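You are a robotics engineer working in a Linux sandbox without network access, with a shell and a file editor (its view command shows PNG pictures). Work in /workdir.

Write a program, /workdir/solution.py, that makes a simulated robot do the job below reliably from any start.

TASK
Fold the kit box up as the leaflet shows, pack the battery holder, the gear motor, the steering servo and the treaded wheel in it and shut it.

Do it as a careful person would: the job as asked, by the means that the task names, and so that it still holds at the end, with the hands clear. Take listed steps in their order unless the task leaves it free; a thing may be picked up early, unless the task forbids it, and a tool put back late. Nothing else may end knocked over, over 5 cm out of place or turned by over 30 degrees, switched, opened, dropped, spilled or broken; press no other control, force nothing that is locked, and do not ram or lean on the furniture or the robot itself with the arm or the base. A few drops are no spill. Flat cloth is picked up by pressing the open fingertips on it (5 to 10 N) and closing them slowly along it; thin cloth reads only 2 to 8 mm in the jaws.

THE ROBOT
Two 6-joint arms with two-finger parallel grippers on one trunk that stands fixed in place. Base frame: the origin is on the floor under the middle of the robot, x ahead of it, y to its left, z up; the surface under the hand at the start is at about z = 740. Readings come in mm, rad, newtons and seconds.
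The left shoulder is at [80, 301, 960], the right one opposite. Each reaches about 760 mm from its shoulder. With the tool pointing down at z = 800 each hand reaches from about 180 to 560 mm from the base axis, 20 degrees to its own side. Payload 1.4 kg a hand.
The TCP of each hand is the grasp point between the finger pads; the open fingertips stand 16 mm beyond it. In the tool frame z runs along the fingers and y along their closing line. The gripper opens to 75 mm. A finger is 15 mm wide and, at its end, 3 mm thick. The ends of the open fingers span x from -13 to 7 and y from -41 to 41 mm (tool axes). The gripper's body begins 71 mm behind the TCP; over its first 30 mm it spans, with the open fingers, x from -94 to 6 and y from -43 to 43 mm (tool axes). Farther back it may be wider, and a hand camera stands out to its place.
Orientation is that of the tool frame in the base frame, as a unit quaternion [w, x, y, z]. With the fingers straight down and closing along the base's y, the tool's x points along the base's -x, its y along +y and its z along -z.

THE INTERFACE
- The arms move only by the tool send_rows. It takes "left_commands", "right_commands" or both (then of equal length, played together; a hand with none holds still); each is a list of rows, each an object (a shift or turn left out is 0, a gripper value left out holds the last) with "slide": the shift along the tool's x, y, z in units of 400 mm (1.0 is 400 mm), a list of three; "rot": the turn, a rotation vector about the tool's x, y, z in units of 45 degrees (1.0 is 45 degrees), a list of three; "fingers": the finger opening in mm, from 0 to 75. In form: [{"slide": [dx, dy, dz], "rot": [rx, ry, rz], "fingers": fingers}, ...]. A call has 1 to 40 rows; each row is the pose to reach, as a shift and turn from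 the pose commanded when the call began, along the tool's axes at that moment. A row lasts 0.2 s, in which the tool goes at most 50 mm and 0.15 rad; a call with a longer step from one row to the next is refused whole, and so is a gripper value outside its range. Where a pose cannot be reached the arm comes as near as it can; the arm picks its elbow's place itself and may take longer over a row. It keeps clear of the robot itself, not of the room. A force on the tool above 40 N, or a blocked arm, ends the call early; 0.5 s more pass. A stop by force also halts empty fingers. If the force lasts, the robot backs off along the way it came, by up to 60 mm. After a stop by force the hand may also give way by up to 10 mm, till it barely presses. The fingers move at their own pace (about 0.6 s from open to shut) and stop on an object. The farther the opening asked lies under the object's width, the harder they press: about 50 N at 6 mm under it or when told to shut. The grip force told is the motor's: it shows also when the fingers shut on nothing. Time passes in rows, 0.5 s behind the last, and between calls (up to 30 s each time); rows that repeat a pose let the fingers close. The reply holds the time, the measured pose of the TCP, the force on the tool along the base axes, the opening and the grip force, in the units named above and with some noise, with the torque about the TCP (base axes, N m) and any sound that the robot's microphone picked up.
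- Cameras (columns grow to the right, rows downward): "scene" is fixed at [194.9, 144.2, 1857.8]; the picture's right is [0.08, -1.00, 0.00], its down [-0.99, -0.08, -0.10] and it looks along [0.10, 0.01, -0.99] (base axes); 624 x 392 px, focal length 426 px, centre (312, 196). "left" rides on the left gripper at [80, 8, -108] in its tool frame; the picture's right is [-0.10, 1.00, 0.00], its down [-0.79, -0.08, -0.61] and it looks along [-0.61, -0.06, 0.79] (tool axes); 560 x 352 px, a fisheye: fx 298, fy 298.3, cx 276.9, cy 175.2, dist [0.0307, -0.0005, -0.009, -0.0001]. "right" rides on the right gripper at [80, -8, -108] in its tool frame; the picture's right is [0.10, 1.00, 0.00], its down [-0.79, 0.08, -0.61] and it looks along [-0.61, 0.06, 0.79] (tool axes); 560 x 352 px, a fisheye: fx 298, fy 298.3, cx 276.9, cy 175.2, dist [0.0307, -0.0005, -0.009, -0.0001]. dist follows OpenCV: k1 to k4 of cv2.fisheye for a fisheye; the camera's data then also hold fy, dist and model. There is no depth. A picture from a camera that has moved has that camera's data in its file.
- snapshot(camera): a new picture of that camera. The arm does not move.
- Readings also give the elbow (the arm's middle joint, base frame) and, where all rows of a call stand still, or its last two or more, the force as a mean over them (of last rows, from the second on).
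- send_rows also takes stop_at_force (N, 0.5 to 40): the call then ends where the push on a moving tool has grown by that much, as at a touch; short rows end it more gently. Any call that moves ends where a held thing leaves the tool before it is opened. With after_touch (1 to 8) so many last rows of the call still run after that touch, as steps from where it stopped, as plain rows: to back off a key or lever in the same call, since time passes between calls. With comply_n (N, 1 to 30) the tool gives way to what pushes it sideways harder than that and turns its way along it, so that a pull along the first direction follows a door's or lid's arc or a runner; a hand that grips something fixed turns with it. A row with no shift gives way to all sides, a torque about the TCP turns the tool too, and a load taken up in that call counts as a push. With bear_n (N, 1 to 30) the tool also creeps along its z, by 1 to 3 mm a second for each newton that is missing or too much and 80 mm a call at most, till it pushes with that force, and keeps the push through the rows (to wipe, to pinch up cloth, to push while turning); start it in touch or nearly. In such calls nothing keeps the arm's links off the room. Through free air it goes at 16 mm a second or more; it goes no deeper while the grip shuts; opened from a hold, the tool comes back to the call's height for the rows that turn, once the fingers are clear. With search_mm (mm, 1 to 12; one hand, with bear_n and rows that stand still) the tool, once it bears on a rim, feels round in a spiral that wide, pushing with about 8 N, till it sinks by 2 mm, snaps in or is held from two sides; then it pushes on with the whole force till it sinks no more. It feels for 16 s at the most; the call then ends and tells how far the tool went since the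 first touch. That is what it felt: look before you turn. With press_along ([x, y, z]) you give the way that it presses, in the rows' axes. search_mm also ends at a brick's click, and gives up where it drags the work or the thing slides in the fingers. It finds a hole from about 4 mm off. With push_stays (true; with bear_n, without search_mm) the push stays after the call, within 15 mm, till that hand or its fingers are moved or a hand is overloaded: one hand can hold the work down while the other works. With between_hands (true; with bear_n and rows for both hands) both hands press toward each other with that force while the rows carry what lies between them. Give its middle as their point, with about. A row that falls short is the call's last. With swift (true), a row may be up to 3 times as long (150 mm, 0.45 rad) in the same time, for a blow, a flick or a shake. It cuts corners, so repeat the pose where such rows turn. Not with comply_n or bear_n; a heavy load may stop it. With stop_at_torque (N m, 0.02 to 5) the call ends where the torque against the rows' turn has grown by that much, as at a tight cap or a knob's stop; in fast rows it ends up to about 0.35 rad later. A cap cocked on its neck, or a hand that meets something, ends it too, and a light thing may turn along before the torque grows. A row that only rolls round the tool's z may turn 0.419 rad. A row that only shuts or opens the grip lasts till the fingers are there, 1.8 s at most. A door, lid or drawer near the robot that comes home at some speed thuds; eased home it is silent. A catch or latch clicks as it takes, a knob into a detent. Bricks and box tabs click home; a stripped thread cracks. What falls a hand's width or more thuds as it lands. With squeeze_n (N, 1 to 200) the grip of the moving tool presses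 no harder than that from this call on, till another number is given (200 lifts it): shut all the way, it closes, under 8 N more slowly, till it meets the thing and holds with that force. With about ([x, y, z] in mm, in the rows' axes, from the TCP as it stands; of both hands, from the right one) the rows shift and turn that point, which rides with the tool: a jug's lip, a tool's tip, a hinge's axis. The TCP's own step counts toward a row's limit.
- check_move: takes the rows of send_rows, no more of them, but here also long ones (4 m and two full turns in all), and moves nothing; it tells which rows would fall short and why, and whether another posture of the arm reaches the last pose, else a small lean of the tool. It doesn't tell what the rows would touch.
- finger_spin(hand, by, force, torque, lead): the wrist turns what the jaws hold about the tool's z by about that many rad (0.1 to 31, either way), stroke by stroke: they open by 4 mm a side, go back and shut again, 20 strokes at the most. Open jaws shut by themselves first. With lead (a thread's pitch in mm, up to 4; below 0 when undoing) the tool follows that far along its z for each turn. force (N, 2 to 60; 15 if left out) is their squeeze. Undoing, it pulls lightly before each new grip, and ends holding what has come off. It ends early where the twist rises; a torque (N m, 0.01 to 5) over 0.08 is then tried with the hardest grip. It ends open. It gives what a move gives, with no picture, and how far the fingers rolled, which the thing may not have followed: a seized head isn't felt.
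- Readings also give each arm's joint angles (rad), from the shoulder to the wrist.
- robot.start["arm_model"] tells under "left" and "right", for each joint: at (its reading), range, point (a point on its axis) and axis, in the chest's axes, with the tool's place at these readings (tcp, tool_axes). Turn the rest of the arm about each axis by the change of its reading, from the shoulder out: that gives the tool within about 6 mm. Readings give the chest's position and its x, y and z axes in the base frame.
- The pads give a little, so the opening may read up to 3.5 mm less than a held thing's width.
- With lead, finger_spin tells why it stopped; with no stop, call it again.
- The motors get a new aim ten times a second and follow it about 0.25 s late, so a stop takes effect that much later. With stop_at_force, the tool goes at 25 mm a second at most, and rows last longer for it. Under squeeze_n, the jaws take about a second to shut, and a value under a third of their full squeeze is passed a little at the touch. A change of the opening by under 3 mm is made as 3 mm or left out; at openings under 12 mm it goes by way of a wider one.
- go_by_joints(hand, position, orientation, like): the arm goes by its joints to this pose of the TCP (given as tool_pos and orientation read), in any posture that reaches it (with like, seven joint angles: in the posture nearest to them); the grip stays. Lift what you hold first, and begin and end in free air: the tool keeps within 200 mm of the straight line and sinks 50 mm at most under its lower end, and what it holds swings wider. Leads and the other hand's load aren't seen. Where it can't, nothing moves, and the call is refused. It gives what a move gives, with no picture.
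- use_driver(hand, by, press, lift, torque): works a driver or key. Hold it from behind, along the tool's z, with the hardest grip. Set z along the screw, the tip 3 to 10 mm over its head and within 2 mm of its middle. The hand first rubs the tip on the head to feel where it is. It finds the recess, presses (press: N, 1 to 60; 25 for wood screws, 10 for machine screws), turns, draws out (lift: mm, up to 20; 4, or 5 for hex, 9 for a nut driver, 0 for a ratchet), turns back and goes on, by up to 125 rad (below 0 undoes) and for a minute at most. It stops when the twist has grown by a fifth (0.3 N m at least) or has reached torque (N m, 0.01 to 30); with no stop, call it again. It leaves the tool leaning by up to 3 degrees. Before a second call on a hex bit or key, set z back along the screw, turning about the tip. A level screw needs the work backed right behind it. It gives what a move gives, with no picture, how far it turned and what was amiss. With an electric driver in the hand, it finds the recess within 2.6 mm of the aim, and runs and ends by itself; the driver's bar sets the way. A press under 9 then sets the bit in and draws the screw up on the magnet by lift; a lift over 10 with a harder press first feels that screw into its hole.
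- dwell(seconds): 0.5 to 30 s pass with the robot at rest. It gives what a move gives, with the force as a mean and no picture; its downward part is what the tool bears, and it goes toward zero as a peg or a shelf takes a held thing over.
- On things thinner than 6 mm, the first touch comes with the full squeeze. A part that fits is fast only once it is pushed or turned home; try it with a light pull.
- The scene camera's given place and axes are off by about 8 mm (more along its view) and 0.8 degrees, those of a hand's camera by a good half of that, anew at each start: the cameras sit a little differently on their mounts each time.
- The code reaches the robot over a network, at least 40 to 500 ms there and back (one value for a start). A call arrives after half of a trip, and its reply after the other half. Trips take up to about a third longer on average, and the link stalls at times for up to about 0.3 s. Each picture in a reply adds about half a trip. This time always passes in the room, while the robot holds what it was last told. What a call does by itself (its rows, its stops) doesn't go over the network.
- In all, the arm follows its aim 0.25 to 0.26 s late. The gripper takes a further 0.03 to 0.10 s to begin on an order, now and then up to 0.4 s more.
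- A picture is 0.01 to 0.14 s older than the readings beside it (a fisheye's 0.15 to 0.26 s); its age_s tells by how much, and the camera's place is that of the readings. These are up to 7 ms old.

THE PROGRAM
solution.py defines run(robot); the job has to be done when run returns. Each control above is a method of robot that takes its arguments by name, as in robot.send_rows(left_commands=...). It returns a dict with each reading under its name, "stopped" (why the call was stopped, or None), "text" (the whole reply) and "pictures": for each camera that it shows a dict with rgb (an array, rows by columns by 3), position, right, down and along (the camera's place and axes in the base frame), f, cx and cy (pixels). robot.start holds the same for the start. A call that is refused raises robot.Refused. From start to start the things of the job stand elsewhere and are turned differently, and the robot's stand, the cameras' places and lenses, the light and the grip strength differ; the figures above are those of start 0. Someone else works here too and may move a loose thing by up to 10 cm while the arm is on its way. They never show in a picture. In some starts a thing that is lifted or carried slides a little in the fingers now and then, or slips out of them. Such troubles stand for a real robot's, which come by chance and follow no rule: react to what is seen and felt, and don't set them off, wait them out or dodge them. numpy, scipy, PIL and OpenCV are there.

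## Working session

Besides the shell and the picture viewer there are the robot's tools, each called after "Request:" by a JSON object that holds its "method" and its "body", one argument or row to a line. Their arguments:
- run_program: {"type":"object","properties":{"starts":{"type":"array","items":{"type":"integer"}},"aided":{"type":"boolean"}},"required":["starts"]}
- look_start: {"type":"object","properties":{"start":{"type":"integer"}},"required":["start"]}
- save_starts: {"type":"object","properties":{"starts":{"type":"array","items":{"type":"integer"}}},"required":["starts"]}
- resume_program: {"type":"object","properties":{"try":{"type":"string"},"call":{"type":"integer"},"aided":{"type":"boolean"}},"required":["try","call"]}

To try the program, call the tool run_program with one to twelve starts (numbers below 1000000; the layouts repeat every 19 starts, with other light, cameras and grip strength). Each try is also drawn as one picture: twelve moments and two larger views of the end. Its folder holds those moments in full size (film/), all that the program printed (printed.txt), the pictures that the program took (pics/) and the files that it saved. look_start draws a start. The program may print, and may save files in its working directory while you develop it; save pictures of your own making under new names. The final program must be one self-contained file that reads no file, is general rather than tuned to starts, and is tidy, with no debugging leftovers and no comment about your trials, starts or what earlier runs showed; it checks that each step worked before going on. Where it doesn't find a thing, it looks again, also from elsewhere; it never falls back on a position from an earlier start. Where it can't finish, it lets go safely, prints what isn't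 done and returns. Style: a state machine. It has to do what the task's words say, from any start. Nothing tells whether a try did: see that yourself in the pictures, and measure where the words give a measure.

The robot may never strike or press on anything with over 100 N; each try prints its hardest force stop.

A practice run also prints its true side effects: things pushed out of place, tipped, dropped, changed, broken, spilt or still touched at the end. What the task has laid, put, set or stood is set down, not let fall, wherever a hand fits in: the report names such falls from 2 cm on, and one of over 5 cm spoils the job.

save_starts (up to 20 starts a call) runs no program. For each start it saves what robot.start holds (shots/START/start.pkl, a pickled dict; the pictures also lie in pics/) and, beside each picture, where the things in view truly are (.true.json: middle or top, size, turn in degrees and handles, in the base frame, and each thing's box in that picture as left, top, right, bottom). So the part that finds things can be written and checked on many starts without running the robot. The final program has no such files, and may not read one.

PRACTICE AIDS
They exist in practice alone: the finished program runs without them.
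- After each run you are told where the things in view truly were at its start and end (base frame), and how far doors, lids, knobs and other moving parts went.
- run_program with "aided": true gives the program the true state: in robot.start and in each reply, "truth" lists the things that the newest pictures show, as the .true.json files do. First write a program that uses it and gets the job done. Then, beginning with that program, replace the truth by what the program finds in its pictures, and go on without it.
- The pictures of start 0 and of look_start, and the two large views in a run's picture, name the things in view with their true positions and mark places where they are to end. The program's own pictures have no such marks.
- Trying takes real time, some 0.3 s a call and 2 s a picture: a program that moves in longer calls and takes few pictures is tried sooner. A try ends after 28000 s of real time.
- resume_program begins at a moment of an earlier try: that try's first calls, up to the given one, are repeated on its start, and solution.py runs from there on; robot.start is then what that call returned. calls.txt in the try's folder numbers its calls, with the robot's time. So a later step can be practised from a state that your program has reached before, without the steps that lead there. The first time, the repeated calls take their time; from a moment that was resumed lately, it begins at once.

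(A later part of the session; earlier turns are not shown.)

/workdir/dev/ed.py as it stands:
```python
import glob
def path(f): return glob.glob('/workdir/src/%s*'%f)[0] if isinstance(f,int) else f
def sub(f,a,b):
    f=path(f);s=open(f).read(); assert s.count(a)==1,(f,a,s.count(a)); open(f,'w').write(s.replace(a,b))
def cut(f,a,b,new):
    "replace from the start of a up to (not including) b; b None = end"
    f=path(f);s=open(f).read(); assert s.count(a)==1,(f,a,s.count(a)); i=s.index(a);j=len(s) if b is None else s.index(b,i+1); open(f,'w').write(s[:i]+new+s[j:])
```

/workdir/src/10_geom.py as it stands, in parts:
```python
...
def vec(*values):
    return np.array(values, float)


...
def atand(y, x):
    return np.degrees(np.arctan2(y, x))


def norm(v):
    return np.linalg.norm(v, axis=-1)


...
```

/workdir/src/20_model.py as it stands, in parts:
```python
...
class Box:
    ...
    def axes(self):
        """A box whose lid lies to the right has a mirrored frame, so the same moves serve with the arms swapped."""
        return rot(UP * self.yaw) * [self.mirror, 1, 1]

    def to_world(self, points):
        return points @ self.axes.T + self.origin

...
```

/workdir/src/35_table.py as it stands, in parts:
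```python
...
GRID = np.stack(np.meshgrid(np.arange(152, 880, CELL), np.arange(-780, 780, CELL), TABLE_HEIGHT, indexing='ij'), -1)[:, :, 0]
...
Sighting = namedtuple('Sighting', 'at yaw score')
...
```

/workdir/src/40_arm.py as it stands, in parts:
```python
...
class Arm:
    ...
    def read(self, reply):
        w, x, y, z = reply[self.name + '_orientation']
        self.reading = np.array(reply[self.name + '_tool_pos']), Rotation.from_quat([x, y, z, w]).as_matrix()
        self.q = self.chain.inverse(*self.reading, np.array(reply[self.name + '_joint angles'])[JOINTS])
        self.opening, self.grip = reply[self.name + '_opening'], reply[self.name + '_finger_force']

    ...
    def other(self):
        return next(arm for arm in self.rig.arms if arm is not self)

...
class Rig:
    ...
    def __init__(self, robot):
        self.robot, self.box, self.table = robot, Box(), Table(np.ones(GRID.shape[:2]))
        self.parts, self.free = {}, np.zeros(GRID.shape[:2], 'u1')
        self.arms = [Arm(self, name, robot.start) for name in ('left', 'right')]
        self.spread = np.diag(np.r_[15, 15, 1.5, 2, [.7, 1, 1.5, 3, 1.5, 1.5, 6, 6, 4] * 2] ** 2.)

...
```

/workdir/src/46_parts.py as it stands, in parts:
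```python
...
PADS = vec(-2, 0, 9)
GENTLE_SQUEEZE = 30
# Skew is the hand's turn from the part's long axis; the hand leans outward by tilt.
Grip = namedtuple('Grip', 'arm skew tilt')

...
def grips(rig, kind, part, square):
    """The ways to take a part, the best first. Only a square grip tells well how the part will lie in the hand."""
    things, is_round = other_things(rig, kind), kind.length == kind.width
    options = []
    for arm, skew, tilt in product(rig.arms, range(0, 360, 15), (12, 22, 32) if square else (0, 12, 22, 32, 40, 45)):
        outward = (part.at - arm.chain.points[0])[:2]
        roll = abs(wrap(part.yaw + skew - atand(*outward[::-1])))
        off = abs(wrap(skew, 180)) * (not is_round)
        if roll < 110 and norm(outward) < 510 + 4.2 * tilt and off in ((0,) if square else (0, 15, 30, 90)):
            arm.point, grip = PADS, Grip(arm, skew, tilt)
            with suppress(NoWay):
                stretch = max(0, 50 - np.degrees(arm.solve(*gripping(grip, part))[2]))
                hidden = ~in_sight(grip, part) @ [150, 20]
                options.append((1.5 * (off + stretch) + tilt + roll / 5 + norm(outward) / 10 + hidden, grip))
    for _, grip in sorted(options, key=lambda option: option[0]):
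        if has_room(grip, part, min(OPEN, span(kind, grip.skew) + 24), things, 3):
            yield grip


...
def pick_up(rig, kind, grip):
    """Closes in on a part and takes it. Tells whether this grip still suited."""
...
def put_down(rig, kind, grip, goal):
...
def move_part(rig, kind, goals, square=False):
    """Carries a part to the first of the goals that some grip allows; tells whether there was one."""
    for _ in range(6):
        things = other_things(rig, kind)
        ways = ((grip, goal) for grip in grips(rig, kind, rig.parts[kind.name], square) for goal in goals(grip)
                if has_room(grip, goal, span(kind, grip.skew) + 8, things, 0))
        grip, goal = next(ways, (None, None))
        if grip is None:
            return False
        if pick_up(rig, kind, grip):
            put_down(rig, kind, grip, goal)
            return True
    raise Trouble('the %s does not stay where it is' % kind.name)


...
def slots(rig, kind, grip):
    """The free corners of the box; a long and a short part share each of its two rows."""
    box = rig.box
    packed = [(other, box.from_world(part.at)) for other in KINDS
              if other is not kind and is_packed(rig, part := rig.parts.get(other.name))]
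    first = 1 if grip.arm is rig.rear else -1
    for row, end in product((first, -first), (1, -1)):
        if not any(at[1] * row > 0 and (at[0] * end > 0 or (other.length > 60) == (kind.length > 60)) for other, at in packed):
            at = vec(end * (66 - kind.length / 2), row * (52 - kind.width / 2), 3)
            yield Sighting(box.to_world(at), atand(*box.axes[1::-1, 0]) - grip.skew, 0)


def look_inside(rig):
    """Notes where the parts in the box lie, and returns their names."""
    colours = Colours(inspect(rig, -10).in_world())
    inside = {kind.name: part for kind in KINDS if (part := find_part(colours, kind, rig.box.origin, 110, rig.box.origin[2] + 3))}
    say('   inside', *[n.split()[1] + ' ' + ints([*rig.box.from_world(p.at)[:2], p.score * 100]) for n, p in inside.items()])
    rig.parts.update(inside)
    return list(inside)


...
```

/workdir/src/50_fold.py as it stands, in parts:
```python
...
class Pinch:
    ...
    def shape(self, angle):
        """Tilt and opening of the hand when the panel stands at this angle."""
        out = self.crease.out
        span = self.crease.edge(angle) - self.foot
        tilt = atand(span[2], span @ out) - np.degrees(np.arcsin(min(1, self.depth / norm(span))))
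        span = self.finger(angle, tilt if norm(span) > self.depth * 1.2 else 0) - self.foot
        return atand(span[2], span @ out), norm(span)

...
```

View /workdir/view/b.png

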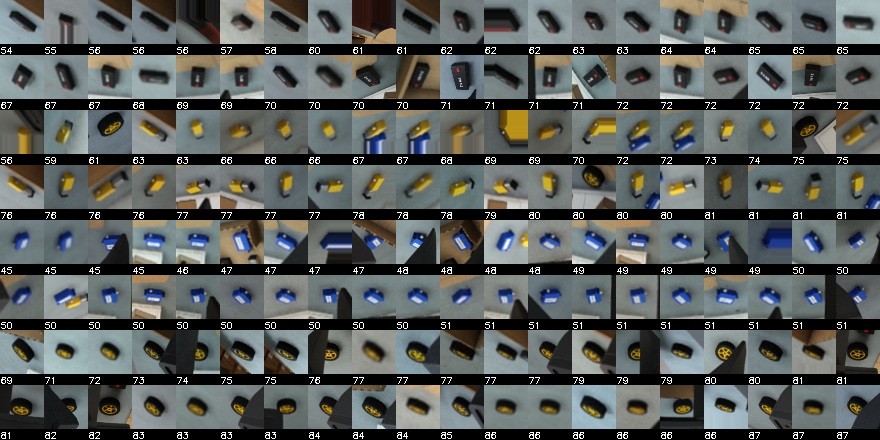

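```bash
cd /workdir; python3 - <<'E'
exec(open('dev/ed.py').read())
sub(40,"self.parts, self.free = {}, np.zeros(GRID.shape[:2], 'u1')","self.parts, self.failed_grips, self.free = {}, [], np.zeros(GRID.shape[:2], 'u1')")
sub(46,'''        if pick_up(rig, kind, grip):
            put_down(rig, kind, grip, goal)
''','''        try:
            is_held = pick_up(rig, kind, grip)
        except Trouble:
            rig.failed_grips.append((kind.name, grip.arm, grip.tilt))
            raise
        if is_held:
            put_down(rig, kind, grip, goal)
''')
sub(46,'''                options.append((1.5 * (off + stretch) + tilt + roll / 5 + norm(outward) / 10 + hidden, grip))
''','''                failures = 30 * rig.failed_grips.count((kind.name, arm, tilt))
                options.append((1.5 * (off + stretch) + tilt + roll / 5 + norm(outward) / 10 + hidden + failures, grip))
''')
E
grep -n "press_lid\|inside\|TROUBLE\|== " runs/105_start41/out.txt | tail -48 | cut -c1-170; cat src/60_lid.py | sed -n 60,125p
```

```text
50:== CP 47 fold_sides sag -1,1,-1,1,1,-2 0,1,-2,0,1,-0
126:== CP 125 fold_front_ears sag -1,1,-1,1,0,-2 0,0,-2,2,0,-0
169:== CP 170 fold_front sag -1,2,0,-1,0,-0 0,0,-2,1,0,-1
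223:== CP 221 fold_back_ears sag 0,2,-1,-1,-1,1 1,0,-2,1,-1,1
254:== CP 252 fold_wings sag 0,2,-2,1,-1,-0 0,1,-2,1,0,1
336:== CP 334 fold_back sag 0,0,-3,1,0,0 0,2,-2,2,0,0
356:== CP 353 pack sag 0,1,-3,1,0,-0 0,1,-2,1,0,0
359:   inside
374:   inside holder 31,-38,97
392:   inside holder 32,-38,96 motor 32,46,124
408:   inside holder 32,-38,96 motor 32,46,122 servo -42,42,59
424:   inside holder 32,-38,97 motor 32,46,126 servo -41,41,59 wheel -48,-31,118
425:== CP 416 shut sag -2,1,-1,-1,0,-2 0,1,-4,2,1,0
445:*435 r press_lid 0,-52,48 e-2,-2,12 r0,0,0 F1,2,-16 o0/39 w-=108 wheel=341,-126,752,-177,1
446:#436 l press_lid 3,111,92 e2,2,-1 r0,0,0 F0,0,2 o48 
447:*437 r press_lid 0,-52,128 e0,-1,2 r1,0,-0 F1,1,2 o0/39 servo=337,-57,752,-168,0 w-=110
448:!! TROUBLE shut the lid does not go right down ['shut', 'press_lid', 'check'] 
471:== CP 460 shut sag 0,2,-3,0,0,-0 0,0,-1,1,0,1
472:*461 r press_lid 0,-52,48 e-2,-2,11 r0,0,-0 F0,2,-14 o0/38 lid=89 servo=340,-57,752,-166,0 w-=115 wheel=346,-126,752,-177,0
473:#462 r press_lid 0,-52,128 e0,2,-1 r0,0,-0 F-1,0,1 o0/38 
474:!! TROUBLE shut the lid does not go right down ['shut', 'press_lid', 'check'] 
493:== CP 483 shut sag -1,0,-1,0,0,-1 0,0,-1,1,0,-0
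494:*484 r press_lid 0,-52,48 e0,-1,8 r0,0,0 F0,1,-11 o0/37 flap=89 servo=343,-56,752,-163,0 w-=122 wheel=350,-125,752,-177,0
495:#485 r press_lid 0,-52,128 e-1,0,-3 r0,0,0 F-1,0,2 o0/37 
496:!! TROUBLE shut the lid does not go right down ['shut', 'press_lid', 'check'] 
518:== CP 506 shut sag -1,0,0,-1,0,-2 0,0,0,0,1,-1
519:*507 r press_lid 0,-52,48 e-1,-2,-4 r0,0,0 F-1,-1,-8 o0/42 flap=85 lid=95 servo=350,-55,752,-154,0 w-=102 wheel=361,-123,752,-179,0
520:#508 r press_lid 0,-52,128 e1,0,-3 r0,1,0 F-1,0,1 o0/42 
524:== END 0 left back=88 lid=95 flap=85
        return finger + ray(tilt) * (opening / 2 + 2), pitched(tilt), ray(back + lid + 75) * push, opening

    tip, turn = hand(marks[0])[:2]
    arm.travel(tip + 75 * Y, turn, fingers=0, above=120).to(tip).go()
    arm.follow(hand, marks, .15, 3)


def raise_back(rig, arm):
    """Pushes the back wall up against the ears; it then springs back halfway."""
    push_lid(arm, BACK_UP)
    arm.wait(15).to(vec(0, 130, 45), pitched(-52)).to(vec(0, 290, 45)).go()
    rig.box.expect({'back': 41, 'lid': 0})


def lower_lid(rig):
    """One hand stops the box from sliding, the other pushes the lid over till the flap hangs above the front wall."""
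    rig.fore.point = FINGERTIPS
    rig.fore.travel(vec(0, -100, 33), pitched(60), fingers=0).to(vec(0, -83, 33), step=8)
    push_lid(rig.rear, LID_OVER, (0, 3, 5) if rig.box.angles['lid'] < 25 else (3, 4, 5))
    rig.box.expect({'back': 90, 'lid': 65}, 4)


def tuck_flap(rig):
    """The fore hand bends the flap in by its edge and takes it down behind the front wall; the other backs the box."""
    rear, fore, box = rig.rear, rig.fore, rig.box

    def hand(slope, flap, push=0):
        finger = on_lid(90, slope - 90) + ray(slope + flap) * 31 + ray(slope + flap - 90) * 1.5
        return finger + ray(48) * 18, pitched(48), push * Y, 36

    def tucking(stage):
        return hand(*between([(slope, 66, 0), (157, 88, 2.5), (158, 110, 3), (169, 103, 3)], stage))

    fore.by(-50 * Y).to(hand(156, 45)[0] + ray(120) * 45, pitched(48), fingers=36)
    rig.stirred(5, 1)
    rig.look(fore)
    slope = box.angles['back'] + box.angles['lid']
    fore.to(hand(slope, 45)[0] + ray(120) * 18).settle(2).to(tucking(0)[0], step=6).go()
    stop = vec(0, 84, 43) + ray(-58) * 25
    rear.by(vec(0, 15, 12)).to(stop + vec(0, 25, 12), pitched(-58), fingers=48).to(stop + 7 * UP, step=8).settle(3)
    rear.by(-7 * UP).to(push=vec(0, -2, -12)).go()
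    fore.follow(tucking, [0, 1], .2, 4)
    box.expect({'lid': 67, 'flap': 80})
    rig.stirred(5, 1)
    rig.look(fore)
    fore.follow(tucking, [1, 2, 2.5], .15, 4).follow(tucking, [2.5, 3], .15, 8, 1)
    fore.to(fore.tip - ray(48) * 18 + ray(20) * 18, pitched(20), push=vec(0, 2, -3)).go()
    fore.to(fore.tip + ray(20) * 18 - ray(0) * 18, pitched(0), push=-1.5 * UP).by(vec(0, -8, 8)).by(25 * UP).go()
    box.expect({'back': 88, 'lid': 86, 'flap': 92}, 3)


def press_lid(rig):
    rear, fore = rig.rear, rig.fore
    fore.to(vec(0, -52, 85), pitched(15), fingers=0).to(vec(0, -52, 48), push=-4 * UP, step=6).to(push=-9 * UP).wait(20).go()
    height = fore.tip[2]
    if rear.last.load.any():
        rear.to().by(vec(0, 15, 10)).by(60 * UP).go()
    fore.to().by(10 * UP, step=3).by(70 * UP).go()
    rig.box.expect({'back': 88, 'lid': 93, 'flap': 85}, 3)
    rig.check(height < 53, 'the lid does not go right down')
```

```bash
cd /workdir; cat src/70_run.py
```

```text
# ---------------------------------------------------------------- the steps of the job

def fold_sides(rig):
    park(rig.rear)
    for name, at, out, tilt in ('side-', (-86.5, -50), -X, 36), ('side+', (86.5, -20), X, 40):
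        crease_in_stages(rig, rig.fore, Crease(rig.box, name, at, out, 47.5, 90), 83, 6, tilt)


def fold_ears(rig, names, held_at, press, first):
    box = rig.box
    for name in names:
        if box.angles[name] < 70:
            if not rig.rear.last.load.any():
                hold_down(rig.rear, held_at, LEANING, press)
            turn_ear(rig, rig.fore, name, first)
    lift_off(rig.rear)
    inspect(rig, PANELS[names[0]][1][1] / 3 - 20, *({name: 15} for name in names))
    rig.check(all(box.angles[name] > 70 for name in names), 'an ear does not stay in')


def fold_front_ears(rig):
    crease_in_stages(rig, rig.fore, Crease(rig.box, 'inner', (-25, -136.6), -Y, 44, 0), 15, 2)
    fold_ears(rig, FRONT_EARS, (0, 150), 25, 12)


def fold_front(rig):
    box = rig.box

    def held_at(y, *works):
        hold_down(rig.rear, (0, y), LEANING, 23, -4 * Y)
        for work in works:
            work(rig, rig.fore)
        lift_off(rig.rear)

    park(rig.fore)
    if box.angles['front'] < 22:
        held_at(25, lift_front)
    if box.angles['top'] + box.angles['inner'] < 48:
        held_at(235, crease_top)
    if box.angles['front'] < 80 or 'click' not in rig.heard:
        rig.heard = ''
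        held_at(30, roll_front, seat_tabs)
    inspect(rig, -45, {'front': 50, 'top': 50, 'inner': 55})
    rig.check(box.angles['front'] > 80, 'the front wall does not stay up')


def fold_back_ears(rig):
    fold_ears(rig, BACK_EARS, (0, 265), 22, 20)


def fold_wings(rig):
    park(rig.fore)
    crease_in_stages(rig, rig.rear, Crease(rig.box, 'flap', (20, 282.5), Y, 38.7, 0), 47, 3, 38, (110, 110))
    for name, at, out in ('wing+', (82.5, 220), X), ('wing-', (-82.5, 220), -X):
        crease_in_stages(rig, rig.rear, Crease(rig.box, name, at, out, 38.7, -90), 88, 5, 38, (178, 178))


def fold_back(rig):
    if rig.box.angles['back'] < 10:
        lift_lid(rig, rig.rear)
    else:
        hold_floor(rig.fore)
    raise_back(rig, rig.rear)
    lift_off(rig.fore)
    inspect(rig, -10, {'back': 15})
    rig.check(rig.box.angles['back'] > 28, 'the back wall does not stay up')


def pack(rig):
    look_inside(rig)
    for kind in KINDS:
        pack_part(rig, kind)


def is_shut(box):
    return box.angles['back'] + box.angles['lid'] > 168


def shut(rig):
    if is_shut(rig.box):
        rig.fore.travel(vec(0, -52, 95), pitched(15), fingers=0)
    else:
        lower_lid(rig)
        tuck_flap(rig)
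    press_lid(rig)
    inspect(rig, -70, {'back': 84, 'lid': 67, 'flap': 55}, {'back': 60, 'lid': 50, 'flap': 55}, height=190)
    rig.check(is_shut(rig.box), 'the lid does not stay shut')


# Places of the box (x, y, yaw) that suit the two arms best, for work on its front half and on its lid.
FOR_FRONT, FOR_LID = (386, -170, 3), (392, -90, 3)
Step = namedtuple('Step', 'title work station creases')
STEPS = [Step('folding the sides up', fold_sides, FOR_FRONT, SIDES),
         Step('folding the front ears in', fold_front_ears, FOR_FRONT, FRONT_EARS),
         Step('rolling the front wall over the ears', fold_front, FOR_FRONT, ('front', 'top', 'inner')),
         Step('folding the back ears in', fold_back_ears, FOR_FRONT, BACK_EARS),
         Step('creasing the wings and the flap', fold_wings, FOR_LID, (*WINGS, 'flap')),
         Step('folding the back wall up', fold_back, FOR_LID, ('back', 'lid', 'flap')),
         Step('packing the parts', pack, None, ()),
         Step('shutting the lid', shut, FOR_LID, ('back', 'lid'))]
MOST_TROUBLES = 6      # in one step


def set_back(arm):
    """Sets a carried part down where it was taken from, or else where it is."""
    try:
        tip, turn = arm.carrying
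        arm.travel(tip + 20 * UP, turn).to(tip, step=6).wait(1).go()
    except Trouble:
        arm.rows = []
        arm.to(vec(*arm.aim[:2], 14), step=8).wait(1).go()


def let_go(rig):
    """Takes the load off both hands, sets down what they carry, opens them and lifts them clear."""
    def rise(arm):
        arm.carrying, arm.point = None, FINGERTIPS
        arm.wait(2, fingers=min(OPEN, arm.opening + 16)).go(FULL_SQUEEZE)
        for height in range(int(arm.aim[2]) + 20, 110, 20):
            arm.to(vec(*arm.aim[:2], height)).go()

    for arm in rig.fore, rig.rear:
        for move in [lambda arm: arm.to().go()] + [set_back] * bool(arm.carrying and arm.opening > 10) + [rise]:
            arm.rows, arm.other.rows = [], []
            with suppress(Trouble):
                move(arm)
        arm.rows = []


class Job:
    """The state machine. Each state does its part and returns the next; any trouble leads to recover."""

    def __init__(self, robot):
        self.rig, self.steps, self.troubles = Rig(robot), list(STEPS), []

    def survey(self):
        box, unsure = self.rig.box, self.steps[0].creases if self.troubles else ()
        box.expect({name: box.angles[name] for name in unsure}, 12)
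        guesses = [{name: angle} for name in unsure for angle in (10, 35, 60, 88)]
        survey(self.rig, [0, 0, 15, -15][len(self.troubles) % 4], guesses)
        return self.position

    def position(self):
        if self.steps[0].station and self.rig.box.angles['back'] < 8:
            bring_to_station(self.rig, self.steps)
        return self.work

    def work(self):
        self.steps[0].work(self.rig)
        self.steps, self.troubles = self.steps[1:], []
        return self.position if self.steps else self.finish

    def recover(self):
        let_go(self.rig)
        return self.survey if len(self.troubles) <= MOST_TROUBLES else self.finish

    def finish(self):
        for arm in self.rig.arms:
            with suppress(Trouble):
                park(arm)
        if self.steps:
            print('Not done: %s. Last trouble: %s.' % (', '.join(step.title for step in self.steps), self.troubles[-1]))
        else:
            print('The box is folded, packed and shut.')


def run(robot):
    job = Job(robot)
    state = job.survey
    while state:
        try:
            state = state()
        except (Trouble, robot.Refused) as trouble:
            print('Trouble while %s: %s.' % (job.steps[0].title, trouble))
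            job.troubles.append(str(trouble))
            state = job.recover
```

```bash
cd /workdir; grep -n "w-=" runs/105_start41/out.txt | tail -14 | cut -c1-150; sed -n 409,446p runs/105_start41/out.txt | cut -c1-140; for d in runs/10[125]_start*; do echo $d $(grep "inside" $d/out.txt | tail -1 | sed 's/,[0-9]*\( \|$\)/ /g') $(awk '/== CP.*shut/{exit}1' $d/out.txt | grep -o "w-=[0-9]*" | tail -1) $(awk '/== CP.*shut/{exit}1' $d/out.txt | grep -o "w+=[0-9]*" | tail -1) '>' $(grep -o "w-=[0-9]*" $d/out.txt| tail -1) $(grep -o "w+=[0-9]*" $d/out.txt| tail -1); done | cut -c6-
```

```text
314:*313 l bend -74,220,20 e8,2,-5 r0,-2,-1 F5,0,-26 o48 w-=3
321:*320 l bend -89,220,2 e3,1,0 r1,0,-0 F2,2,-25 o68/13 w-=8
322:*321 l bend -74,220,20 e2,3,-3 r0,0,-1 F4,1,-27 o49/7 w-=74
323:*322 l bend -84,220,22 e-7,1,2 r0,2,0 F-1,1,-16 o74 w-=36
329:*328 l bend -83,220,4 e10,-1,-1 r0,-2,-0 F1,0,-24 o60/2 w-=55
330:*330 l bend -53,220,3 e9,0,3 r0,-2,-0 F2,2,-23 o12/3 w-=172
331:*331 l bend -79,220,21 e9,-2,0 r-1,-2,-0 F-3,2,-16 o74 w-=103
445:*435 r press_lid 0,-52,48 e-2,-2,12 r0,0,0 F1,2,-16 o0/39 w-=108 wheel=341,-126,752,-177,1
447:*437 r press_lid 0,-52,128 e0,-1,2 r1,0,-0 F1,1,2 o0/39 servo=337,-57,752,-168,0 w-=110
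472:*461 r press_lid 0,-52,48 e-2,-2,11 r0,0,-0 F0,2,-14 o0/38 lid=89 servo=340,-57,752,-166,0 w-=115 wheel=346,-126,752,-177,0
494:*484 r press_lid 0,-52,48 e0,-1,8 r0,0,0 F0,1,-11 o0/37 flap=89 servo=343,-56,752,-163,0 w-=122 wheel=350,-125,752,-177,0
519:*507 r press_lid 0,-52,48 e-1,-2,-4 r0,0,0 F-1,-1,-8 o0/42 flap=85 lid=95 servo=350,-55,752,-154,0 w-=102 wheel=361,-123,752,-179,0
#402 r still_there 172,-275,94 e0,-2,2 r0,0,-0 F3,-1,0 o74 
   part treaded wheel 614,-349 moved 11,1,-0 0 132 right (120, 22)
#404 r pick_up 202,-277,38 e-1,-1,1 r0,0,-0 F2,-1,-1 o74 
   part treaded wheel 615,-348 moved 1,2,0 -0 129 right (120, 22)
#406 r pick_up 203,-276,38 e0,-1,-1 r0,0,-0 F8,-2,-1 o74 
#407 r pick_up 203,-276,12 e-2,0,-0 r0,0,-0 F2,0,-2 o74 
#408 r pick_up 203,-276,12 e0,-1,-0 r0,0,-0 F2,0,-1 o49/26 
*409 r put_down -41,-27,73 e-2,-1,-3 r0,1,0 F-1,0,0 o49/27 wheel=340,-125,810,-176,0
#410 r put_down -41,-27,73 e-2,0,-2 r0,0,0 F-1,-1,0 o49/26 
*411 r put_down -41,-27,73 e0,0,-1 r0,0,-0 F0,0,2 o49/26 wheel=342,-124,812,-176,0
*412 r put_down -41,-27,15 e-4,-3,-2 r-1,1,-0 F2,1,-1 o49/26 wheel=339,-127,752,-177,1
#413 r put_down -41,-27,15 e-4,-4,-1 r-1,1,-1 F1,0,-1 o57 
#414 r put_down -41,-27,80 e3,0,1 r0,0,-1 F0,0,2 o57 
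#415 r inspect -15,-10,150 e0,0,1 r0,0,0 F3,1,1 o75 
L416 r inspect 178/1.00/108 d-1,0,-0 r0,0,0 boxerr-3,-5,-0 be+ 88~3(92) top 76~2(80)
   inside holder 32,-38,97 motor 32,46,126 servo -41,41,59 wheel -48,-31,118
== CP 416 shut sag -2,1,-1,-1,0,-2 0,1,-4,2,1,0
#417 l push_lid 0,265,10 e-1,0,-2 r0,0,0 F-3,-1,3 o0/38 
#417 r push_lid 0,-83,33 e0,0,-1 r0,0,0 F-2,3,1 o0/38 
*418 l follow 0,71,136 e2,-4,5 r-2,-1,-0 F2,-3,0 o0/38 back=90 lid=8
#419 l follow 0,71,136 e-1,-2,1 r0,0,-0 F3,-3,1 o0/37 
*420 l follow 0,58,57 e1,0,0 r0,0,-0 F0,1,-3 o75/1 be-=92 lid=64
#421 r tuck_flap 0,-98,154 e0,0,-0 r0,0,-0 F2,-1,1 o37 
L422 r tuck_flap 170/0.94/-56 d1,-1,-0 r0,0,0 boxerr-4,-6,-0 be- 87~3(92) be+ 88~3(92) top 76~2(80)
#423 r tuck_flap 0,-84,133 e0,-1,1 r0,-1,0 F-2,0,-1 o37 
*424 r tuck_flap 0,-70,108 e0,-2,1 r0,0,-0 F0,1,-1 o37 flap=58 lid=66
#425 l tuck_flap 0,97,29 e2,0,2 r0,-1,-0 F-1,-1,-1 o48 
#426 l tuck_flap 0,97,22 e2,0,-1 r1,0,0 F0,-4,-14 o47 
*427 r follow 0,-62,95 e0,3,4 r1,1,-0 F1,2,-2 o37 back=87 flap=84 lid=70 servo=336,-57,752,-170,0
#428 r follow 0,-62,95 e0,3,2 r1,0,-0 F-1,2,-2 o37 
L429 r tuck_flap 98/0.90/2 d4,-1,-1 r0,0,0 boxerr-6,-5,-0 be- 87~3(92) be+ 88~3(92) top 76~2(80) flap 85~5(86) lid 68~6(70)
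*430 r follow 0,-51,89 e0,3,2 r1,1,-0 F-1,3,-0 o37/1 flap=108
*431 r follow 0,-55,75 e0,2,3 r1,0,0 F0,2,-1 o36/1 flap=106 lid=75
*432 r follow 0,-57,61 e0,3,5 r1,0,-0 F0,3,-2 o36/1 lid=80
*433 r tuck_flap 0,-49,59 e1,-5,-3 r-1,0,0 F1,3,-1 o36/2 be+=89 be-=89 flap=90 lid=88
#434 r tuck_flap 1,-63,95 e2,-2,0 r0,0,-0 F-2,-1,1 o36 
*435 r press_lid 0,-52,48 e-2,-2,12 r0,0,0 F1,2,-16 o0/39 w-=108 wheel=341,-126,752,-177,1
#436 l press_lid 3,111,92 e2,2,-1 r0,0,0 F0,0,2 o48 
101_start19 inside holder 33,-37 motor 27,47 servo -40,38 wheel -42,-30 w-=103 w+=103 > w-=103 w+=103
101_start20 >
101_start25 inside holder 34,-38 motor 32,46 servo -43,40 wheel -46,-29 w-=103 w+=103 > w-=103 w+=103
101_start26 inside holder 30,-37 motor 32,46 servo -38,36 wheel -43,-29 w-=102 w+=102 > w-=102 w+=102
101_start27 inside holder 32,-38 motor 35,45 wheel -43,-29 w-=102 w+=102 > w-=102 w+=102
101_start30 inside holder 34,-38 motor 33,47 wheel -42,-30 w-=102 w+=102 > w-=102 w+=102
101_start32 >
101_start37 inside holder 33,-37 motor -35,45 servo 37,37 wheel -41,-28 w-=103 w+=102 > w-=103 w+=102
102_start20 >
102_start21 inside holder 29,-37 motor 33,45 servo -39,42 wheel -37,-28 w-=103 w+=103 > w-=103 w+=103
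102_start23 inside holder 33,-39 motor 30,39 servo -41,37 wheel -42,-30 w-=103 w+=102 > w-=103 w+=102
102_start31 inside holder 33,-37 motor 37,45 servo -36,39 wheel -39,-28 w-=103 w+=103 > w-=103 w+=103
102_start32 inside holder 35,-42 motor 35,47 servo -36,37 wheel -39,-29 w-=103 w+=103 > w-=103 w+=103
102_start33 inside holder 32,-39 motor 30,46 servo -38,41 wheel -42,-30 w-=103 w+=103 > w-=103 w+=103
102_start34 >
102_start35 inside holder 36,-37 motor 35,46 servo -40,-37 wheel -40,27 w-=102 w+=102 > w-=102 w+=102
105_start39 inside holder 32,-39 motor 28,45 servo -40,38 wheel -37,-29 w-=102 w+=102 > w-=102 w+=102
105_start41 inside holder 32,-38 motor 32,46 servo -41,41 wheel -48,-31 w-=103 w+=102 > w-=102 w+=102
105_start43 inside holder 34,41 motor 35,-43 servo -39,-32 wheel -43,31 w-=103 w+=102 > w-=103 w+=102
105_start47 inside holder 35,-39 motor 30,45 servo -40,40 wheel -42,-28 w-=102 w+=102 > w-=102 w+=102
105_start48 inside holder 33,-39 motor 33,47 servo -41,38 wheel -42,-29 w-=102 w+=102 > w-=102 w+=102
105_start53 inside holder 32,-40 motor 35,43 servo -38,37 wheel -45,-31 w-=102 w+=103 > w-=102 w+=103
105_start55 inside holder 30,-37 motor 30,44 servo -38,36 wheel -44,-28 w-=103 w+=103 > w-=103 w+=103
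105_start56 inside holder 35,-37 w-=102 w+=102 > w-=102 w+=102
```

```bash
cd /workdir; sed -n 1,45p src/20_model.py
```

```text
# ---------------------------------------------------------------- the box

def _mirrored(half):
    return half + [(-x, y) for x, y in half[::-1]]


# name: (parent, a point of the crease, direction away from it, outline), as the blank lies flat
PANELS = {
    'floor': (None, (0, 0), (0, 0), _mirrored([(86.5, -81.6), (86.5, 81.6)])),
    'front': ('floor', (0, -81.6), (0, -1), _mirrored([(86.5, -129.5), (86.5, -81.6)])),
    'top': ('front', (0, -129.5), (0, -1), _mirrored([(83, -136.6), (83, -129.5)])),
    'inner': ('top', (0, -136.6), (0, -1), _mirrored([(30, -180.5), (32, -183.5), (62, -183.5), (64, -180.5),
                                                      (81, -180.5), (83, -136.6)])),
    'back': ('floor', (0, 81.6), (0, 1), _mirrored([(86.5, 81.6), (86.5, 129.5)])),
    'lid': ('back', (0, 129.5), (0, 1), _mirrored([(82.5, 129.5), (82.5, 282.5)])),
    'flap': ('lid', (0, 282.5), (0, 1), _mirrored([(75.7, 282.5), (65.7, 321.5)])),
}
for _s, _n in ((1, '+'), (-1, '-')):
    for _name, _parent, _at, _out, _outline in (
            ('side', 'floor', (86.5, 0), (1, 0), [(86.5, -78.2), (134, -78.2), (134, 78.2), (86.5, 78.2)]),
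            ('front ear', 'side' + _n, (110, -78.2), (0, -1),
             [(88.5, -78.2), (88.5, -136.5), (121.5, -136.5), (131.8, -117.5), (131.8, -78.2)]),
            ('back ear', 'side' + _n, (110, 78.2), (0, 1),
             [(88.5, 78.2), (131.8, 78.2), (131.8, 115), (121.5, 133.4), (88.5, 133.4)]),
            ('wing', 'lid', (82.5, 215), (1, 0),
             [(82.5, 135), (95, 140.5), (110, 155.7), (121, 181), (121, 260), (82.5, 274.7)])):
        PANELS[_name + _n] = (_parent, (_s * _at[0], _at[1]), (_s * _out[0], _out[1]),
                              [(_s * x, y) for x, y in _outline[::_s]])
NAMES = list(PANELS)
SIDES, FRONT_EARS, BACK_EARS, WINGS = ((name + '-', name + '+') for name in ('side', 'front ear', 'back ear', 'wing'))
MIDDLE = vec(0, 70, 0)      # of the blank
SLOT = [(29.3, -76.1), (29.3, -71.8), (65.3, -71.8), (65.3, -76.1)]


def panel_frames(angles):
    """Turn and shift of each panel, from the flat blank to the box with these crease angles."""
    frames = {}
    for name, (parent, at, out, _) in PANELS.items():
        if parent is None:
            frames[name] = np.eye(3), np.zeros(3)
            continue
        R, t = frames[parent]
        pivot = np.array([*at, 1.5])
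        Q = rot(vec(out[1], -out[0], 0) * angles.get(name, 0))
        frames[name] = R @ Q, t + R @ (pivot - Q @ pivot)
```

```bash
cd /workdir; python3 - <<'E'
exec(open('dev/ed.py').read())
cut(46,'''        if not any(at[1] * row > 0 and''','''

def look_inside''','''        beside = [(other, at[0] * end) for other, at in packed if at[1] * row > 0]
        if not any(x > 0 or (other.length > 60) == (kind.length > 60) for other, x in beside):
            x = max((WING_EDGE + x + other.length / 2) / 2 for other, x in beside) if beside else WING_EDGE - 9 - kind.length / 2
            at = vec(end * x, row * (52 - kind.width / 2), 3)
            yield Sighting(box.to_world(at), atand(*box.axes[1::-1, 0]) - grip.skew, 0)
''')
sub(46,"GENTLE_SQUEEZE = 30\n","GENTLE_SQUEEZE = 30\nWING_EDGE = 72      # how far from the middle of the box the lid's wings come down\n")
E
cat src/50_fold.py | sed -n 95,250p; cat b.sh; cat dev/e2.py
```

```text
    def roll_to(self, angle, draw, ahead):
        tilt, opening = self.shape(angle)
        carried = np.interp(angle, [self.start, self.start + 10, 105, 150], [0, -5, -3, 10 if draw else 0])
        self.lean(tilt, opening, carried, draw, 24 if draw else 14, fingers=max(12, opening - ahead))
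        return tilt


def crease_in_stages(rig, arm, crease, wanted, tries=5, most_tilt=40, limits=(128, 156)):
    """Pinches till the panel rests at the wanted angle. The first limit holds while it is low and the lever short."""
    box = rig.box
    arm.point = FINGERTIPS
    guesses = []
    if crease.angle > 5:
        # Work that was broken off is measured afresh, from inside, where the edge shows at any angle.
        guesses = [{crease.name: angle} for angle in (crease.angle, 15, 40, 90)]
        box.expect({crease.name: 65}, 15)
    for attempt in range(tries + 1):
        arm.travel(*Pinch(arm, crease, most_tilt).viewpoint(), fingers=OPEN)
        rig.look(arm, *guesses)
        before = crease.angle
        if before > wanted or attempt == tries:
            return rig.check(before > wanted - 9, 'the crease of the %s does not take' % crease.name)
        pinches = [Pinch(arm, crease, most_tilt - less) for less in (0, 2, 4, 6)]
        pinch = next((p for p in pinches if arm.reaches(*p.pose(p.most_tilt, 45))), pinches[-1])
        after = sprung_back(pinch.bend(limits[int(before > 62)]))
        ears = {name: box.angles[name] for name in NAMES if PANELS[name][0] == crease.name}
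        guesses = [{**ears, crease.name: angle} for angle in (before, (before + after) / 2)]
        box.expect({crease.name: after, **dict.fromkeys(ears if after > 80 else (), -20)}, 12)
        rig.stirred()


def turn_ear(rig, arm, name, first):
    """Takes an ear by its faces and twists it right round, so that it springs back to square."""
    box = rig.box
    side, (x, y), (_, way), _ = PANELS[name]
    far = np.sign(x)
    arm.point = FINGERTIPS

    def hand(angle):
        R, t = panel_frames({side: 85, name: angle})[name]
        along, down = R[:, 1] * way * far, R[:, 0] * -far
        return R @ vec(far * 117, y + way * (41 + far * 4), 1.5) + t, np.c_[along, np.cross(down, along), down]

    tip, turn = hand(first)
    arm.travel(tip + 45 * UP, turn, fingers=OPEN, above=90)
    box.expect({name: box.angles[name]})
    rig.look(arm, {name: -35}, {name: -10}, {name: 25})
    arm.to(hand(np.clip(box.angles[name], -25, 40))[0] + 30 * UP).settle(3).by(-30 * UP).to(fingers=30).to(tip, fingers=14).go()
    arm.wait(1, fingers=0).go()
    rig.check(1 < arm.opening < 5, 'the fingers have missed the %s' % name)
    for angle in [*steps(first, 171, 6), *[171] * 35, *steps(171, 95, 6)]:
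        arm.to(*hand(angle))
    arm.go()
    arm.wait(1, fingers=20).by(40 * UP).go()
    box.expect({name: 88}, 3)
    rig.stirred(3, 1)


def lift_front(rig, arm):
    """Slips one finger under the edge of the inner wall and lifts it till the front wall stays ajar."""
    crease = Crease(rig.box, 'front', (-20, -81.6), -Y, 79.5, 0)
    arm.point = FINGERTIPS

    def hand(angle):
        tilt = np.interp(angle, [0, 95], [-55, -25])
        push = crease.ray(angle + 90) * np.interp(angle, [5, 20], [0, 3])
        return crease.edge(angle) - crease.ray(tilt) * OPEN / 2, rot(crease.axis * tilt) @ crease.turn, push, OPEN

    tip, turn = hand(5)[:2]
    arm.travel(tip - 25 * Y, turn, fingers=OPEN, above=110).settle(3).follow(hand, [5, 50, 90], 7)
    arm.to(*hand(70)[:2]).to(*hand(42)[:2]).by(-45 * Y).go()
    rig.box.expect({'front': 34, 'inner': 22})


# The angles of the front wall and the top; a push along the front wall keeps the floor on the table meanwhile.
TOP_TWIST = [(55, 0), (62, 12), (62, 25), (62, 40), (60, 55), (58, 70), (56, 85), (54, 100)]


def crease_top(rig, arm):
    """Grips the inner wall and the narrow top together and twists them over, so that the top's lower crease bends."""
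    crease = Crease(rig.box, 'front', (-20, -81.6), -Y, 47.9, 0)

    def hand(front, top, press=0., brace=0.):
        tip = crease.hinge + crease.ray(front) * crease.length - crease.ray(front + top) * 1.5
        push = -press * crease.ray(front) - brace * crease.ray(front + 90)
        return tip, rot(crease.axis * (front + top - 90)) @ rot(Y * -15) @ crease.turn, push, crease.axis * brace * crease.length

    arm.point, brace, outward = FINGERTIPS, 0, crease.ray(42)
    tip, turn = hand(42, 0)[:2]
    arm.travel(tip + 65 * crease.ray(50), turn, fingers=OPEN, above=80).to(tip + 12 * outward)
    rig.look(arm)
    arm.to(tip + 12 * outward, turn, fingers=24).settle(2.5).creep(tip, -outward).wait(1, fingers=0).go(40)
    for front, top in TOP_TWIST:
        # Where the fingertips reach across the crease, the twist swings the whole wall unless the hand braces it.
        for _ in range(3):
            arm.to(*hand(front, top, 10, brace)).go()
            swung = (arm.tip - arm.aim) @ crease.ray(front + 90)
            brace = np.clip(brace + .35 * swung, 0, 15)
            if swung < 6:
                break
    arm.to(*hand(50, 80, 5)).to(*hand(50, 55)).go()
    arm.wait(1, fingers=25).by(crease.ray(105) * 65).go(FULL_SQUEEZE)
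    rig.box.expect({'front': 36, 'top': 48, 'inner': 17}, 5)
    rig.stirred(4, 1)


# The outer fingertip's height, the hand's tilt, its opening and its downward push as it rolls the inner wall in.
FRONT_ROLL = np.array([(35, -42, OPEN, 0), (35, -42, 48, 0), (35, -20, 40, 2), (31, -3, 34, 3), (19, 6, 27, 3)])


def roll_front(rig, arm):
    """Raises the front wall on one finger, rolls the inner wall over the ears with the other and pinches it home."""
    crease = Crease(rig.box, 'front', (-25, -81.6), -Y, 56, 0)
    arm.point = FINGERTIPS

    def hand(finger, tilt, opening, push):
        return finger - crease.ray(tilt) * opening / 2, rot(crease.axis * tilt) @ crease.turn, push, opening

    def raising(angle):
        finger = crease.edge(angle) - crease.ray(max(angle, 48)) * 21
        return hand(finger, -42, OPEN, crease.ray(angle + 90) * (1 + angle / 25))

    def rolling(stage):
        height, tilt, opening, down = (np.interp(stage, range(len(FRONT_ROLL)), column) for column in FRONT_ROLL.T)
        return hand(vec(-25, -85, height), tilt, opening, vec(0, 3, -down))

    tip, turn = raising(crease.angle)[:2]
    arm.travel(tip - 18 * Y, turn, fingers=OPEN, above=110)
    rig.look(arm)
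    arm.follow(raising, [crease.angle, 84], 7, 10)
    arm.follow(rolling, range(len(FRONT_ROLL)), .25, 12, 3)
    for _ in range(6):
        opening = arm.opening
        arm.to(*hand(vec(-25, -85, 19), 6, opening, NOTHING)[:2], fingers=opening + 4).wait(1, fingers=0)
        for tilt in steps(6, -1, 2):
            arm.to(*hand(vec(-25, -83, 19), tilt, max(10, opening - 8), NOTHING)[:2])
        arm.wait(1).go()
        if arm.opening < 10.5:
            break


def seat_tabs(rig, arm):
    """Lets the lightly pinching fingers slip down the front wall; they drag the inner wall's tabs into their slots."""
    upright = arm.wait(2).go(13).pose(arm.sent.aim)[1]
    for rock in 4, -4, 7, -7:
        # The grip eases only once both pads lie flat on the card.
        if arm.grip > 24:
            arm.to(turn=rot(X * rock) @ upright).wait(2).to(turn=upright).go()
    for press in 12, 18, 22, 26:
        if 'click' not in rig.heard:
            arm.to(push=-press * UP).wait(3).go()
    arm.to().wait(1, fingers=30).by(60 * UP).go(FULL_SQUEEZE)
    rig.box.expect({'front': 50, 'top': 50, 'inner': 55})
    rig.check('click' in rig.heard, 'the tabs do not click home')
    rig.box.expect({**dict.fromkeys((*SIDES, *FRONT_EARS, 'front'), 89.5), 'top': 81, 'inner': 99}, .1)

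# b.sh [run cp]: dev build
cd /workdir; cat src/*.py dev/log.py dev/e2.py > solution.py
if [ -n "$1" ]; then echo "RESUME = '$(cat runs/$1*/cp_$(printf %03d $2).txt)'" >> solution.py; else echo "RESUME = None" >> solution.py; fi
echo "UNTIL = '$UNTIL'; STOP = ${STOP:-STOP}; FIRST = '${FIRST:-work}'" >> solution.py
def main(robot, job):
    state = getattr(job, FIRST) if job else None
    DEV['job'] = job = job or Job(robot); state = state or job.survey; n = 0
    while state:
        try:
            if state == job.work: checkpoint(job, job.steps[0].work.__name__)
            if state == job.work and job.steps[0].work.__name__ == UNTIL: return say('== UNTIL')
            state = state()
        except (Trouble, robot.Refused) as trouble:
            say('!! TROUBLE', job.steps[0].work.__name__, trouble, [f.name for f in traceback.extract_tb(trouble.__traceback__)][2:6], changes())
            job.troubles.append(str(trouble)); state = job.recover; n += 1
            if n >= STOP: snap('t', 'scene', 'left', 'right'); return
    say('== END', len(job.steps), 'left', *[short(k) + '=' + ints(v) for k, v in TRUE.items() if k in ('lid', 'flap', 'back')])
FIRST, STOP = 'work', 4
```

```bash
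cd /workdir; STOP=6 sh b.sh; python3 -c "import ast;ast.parse(open('solution.py').read())"
```

```text
(no output)
```

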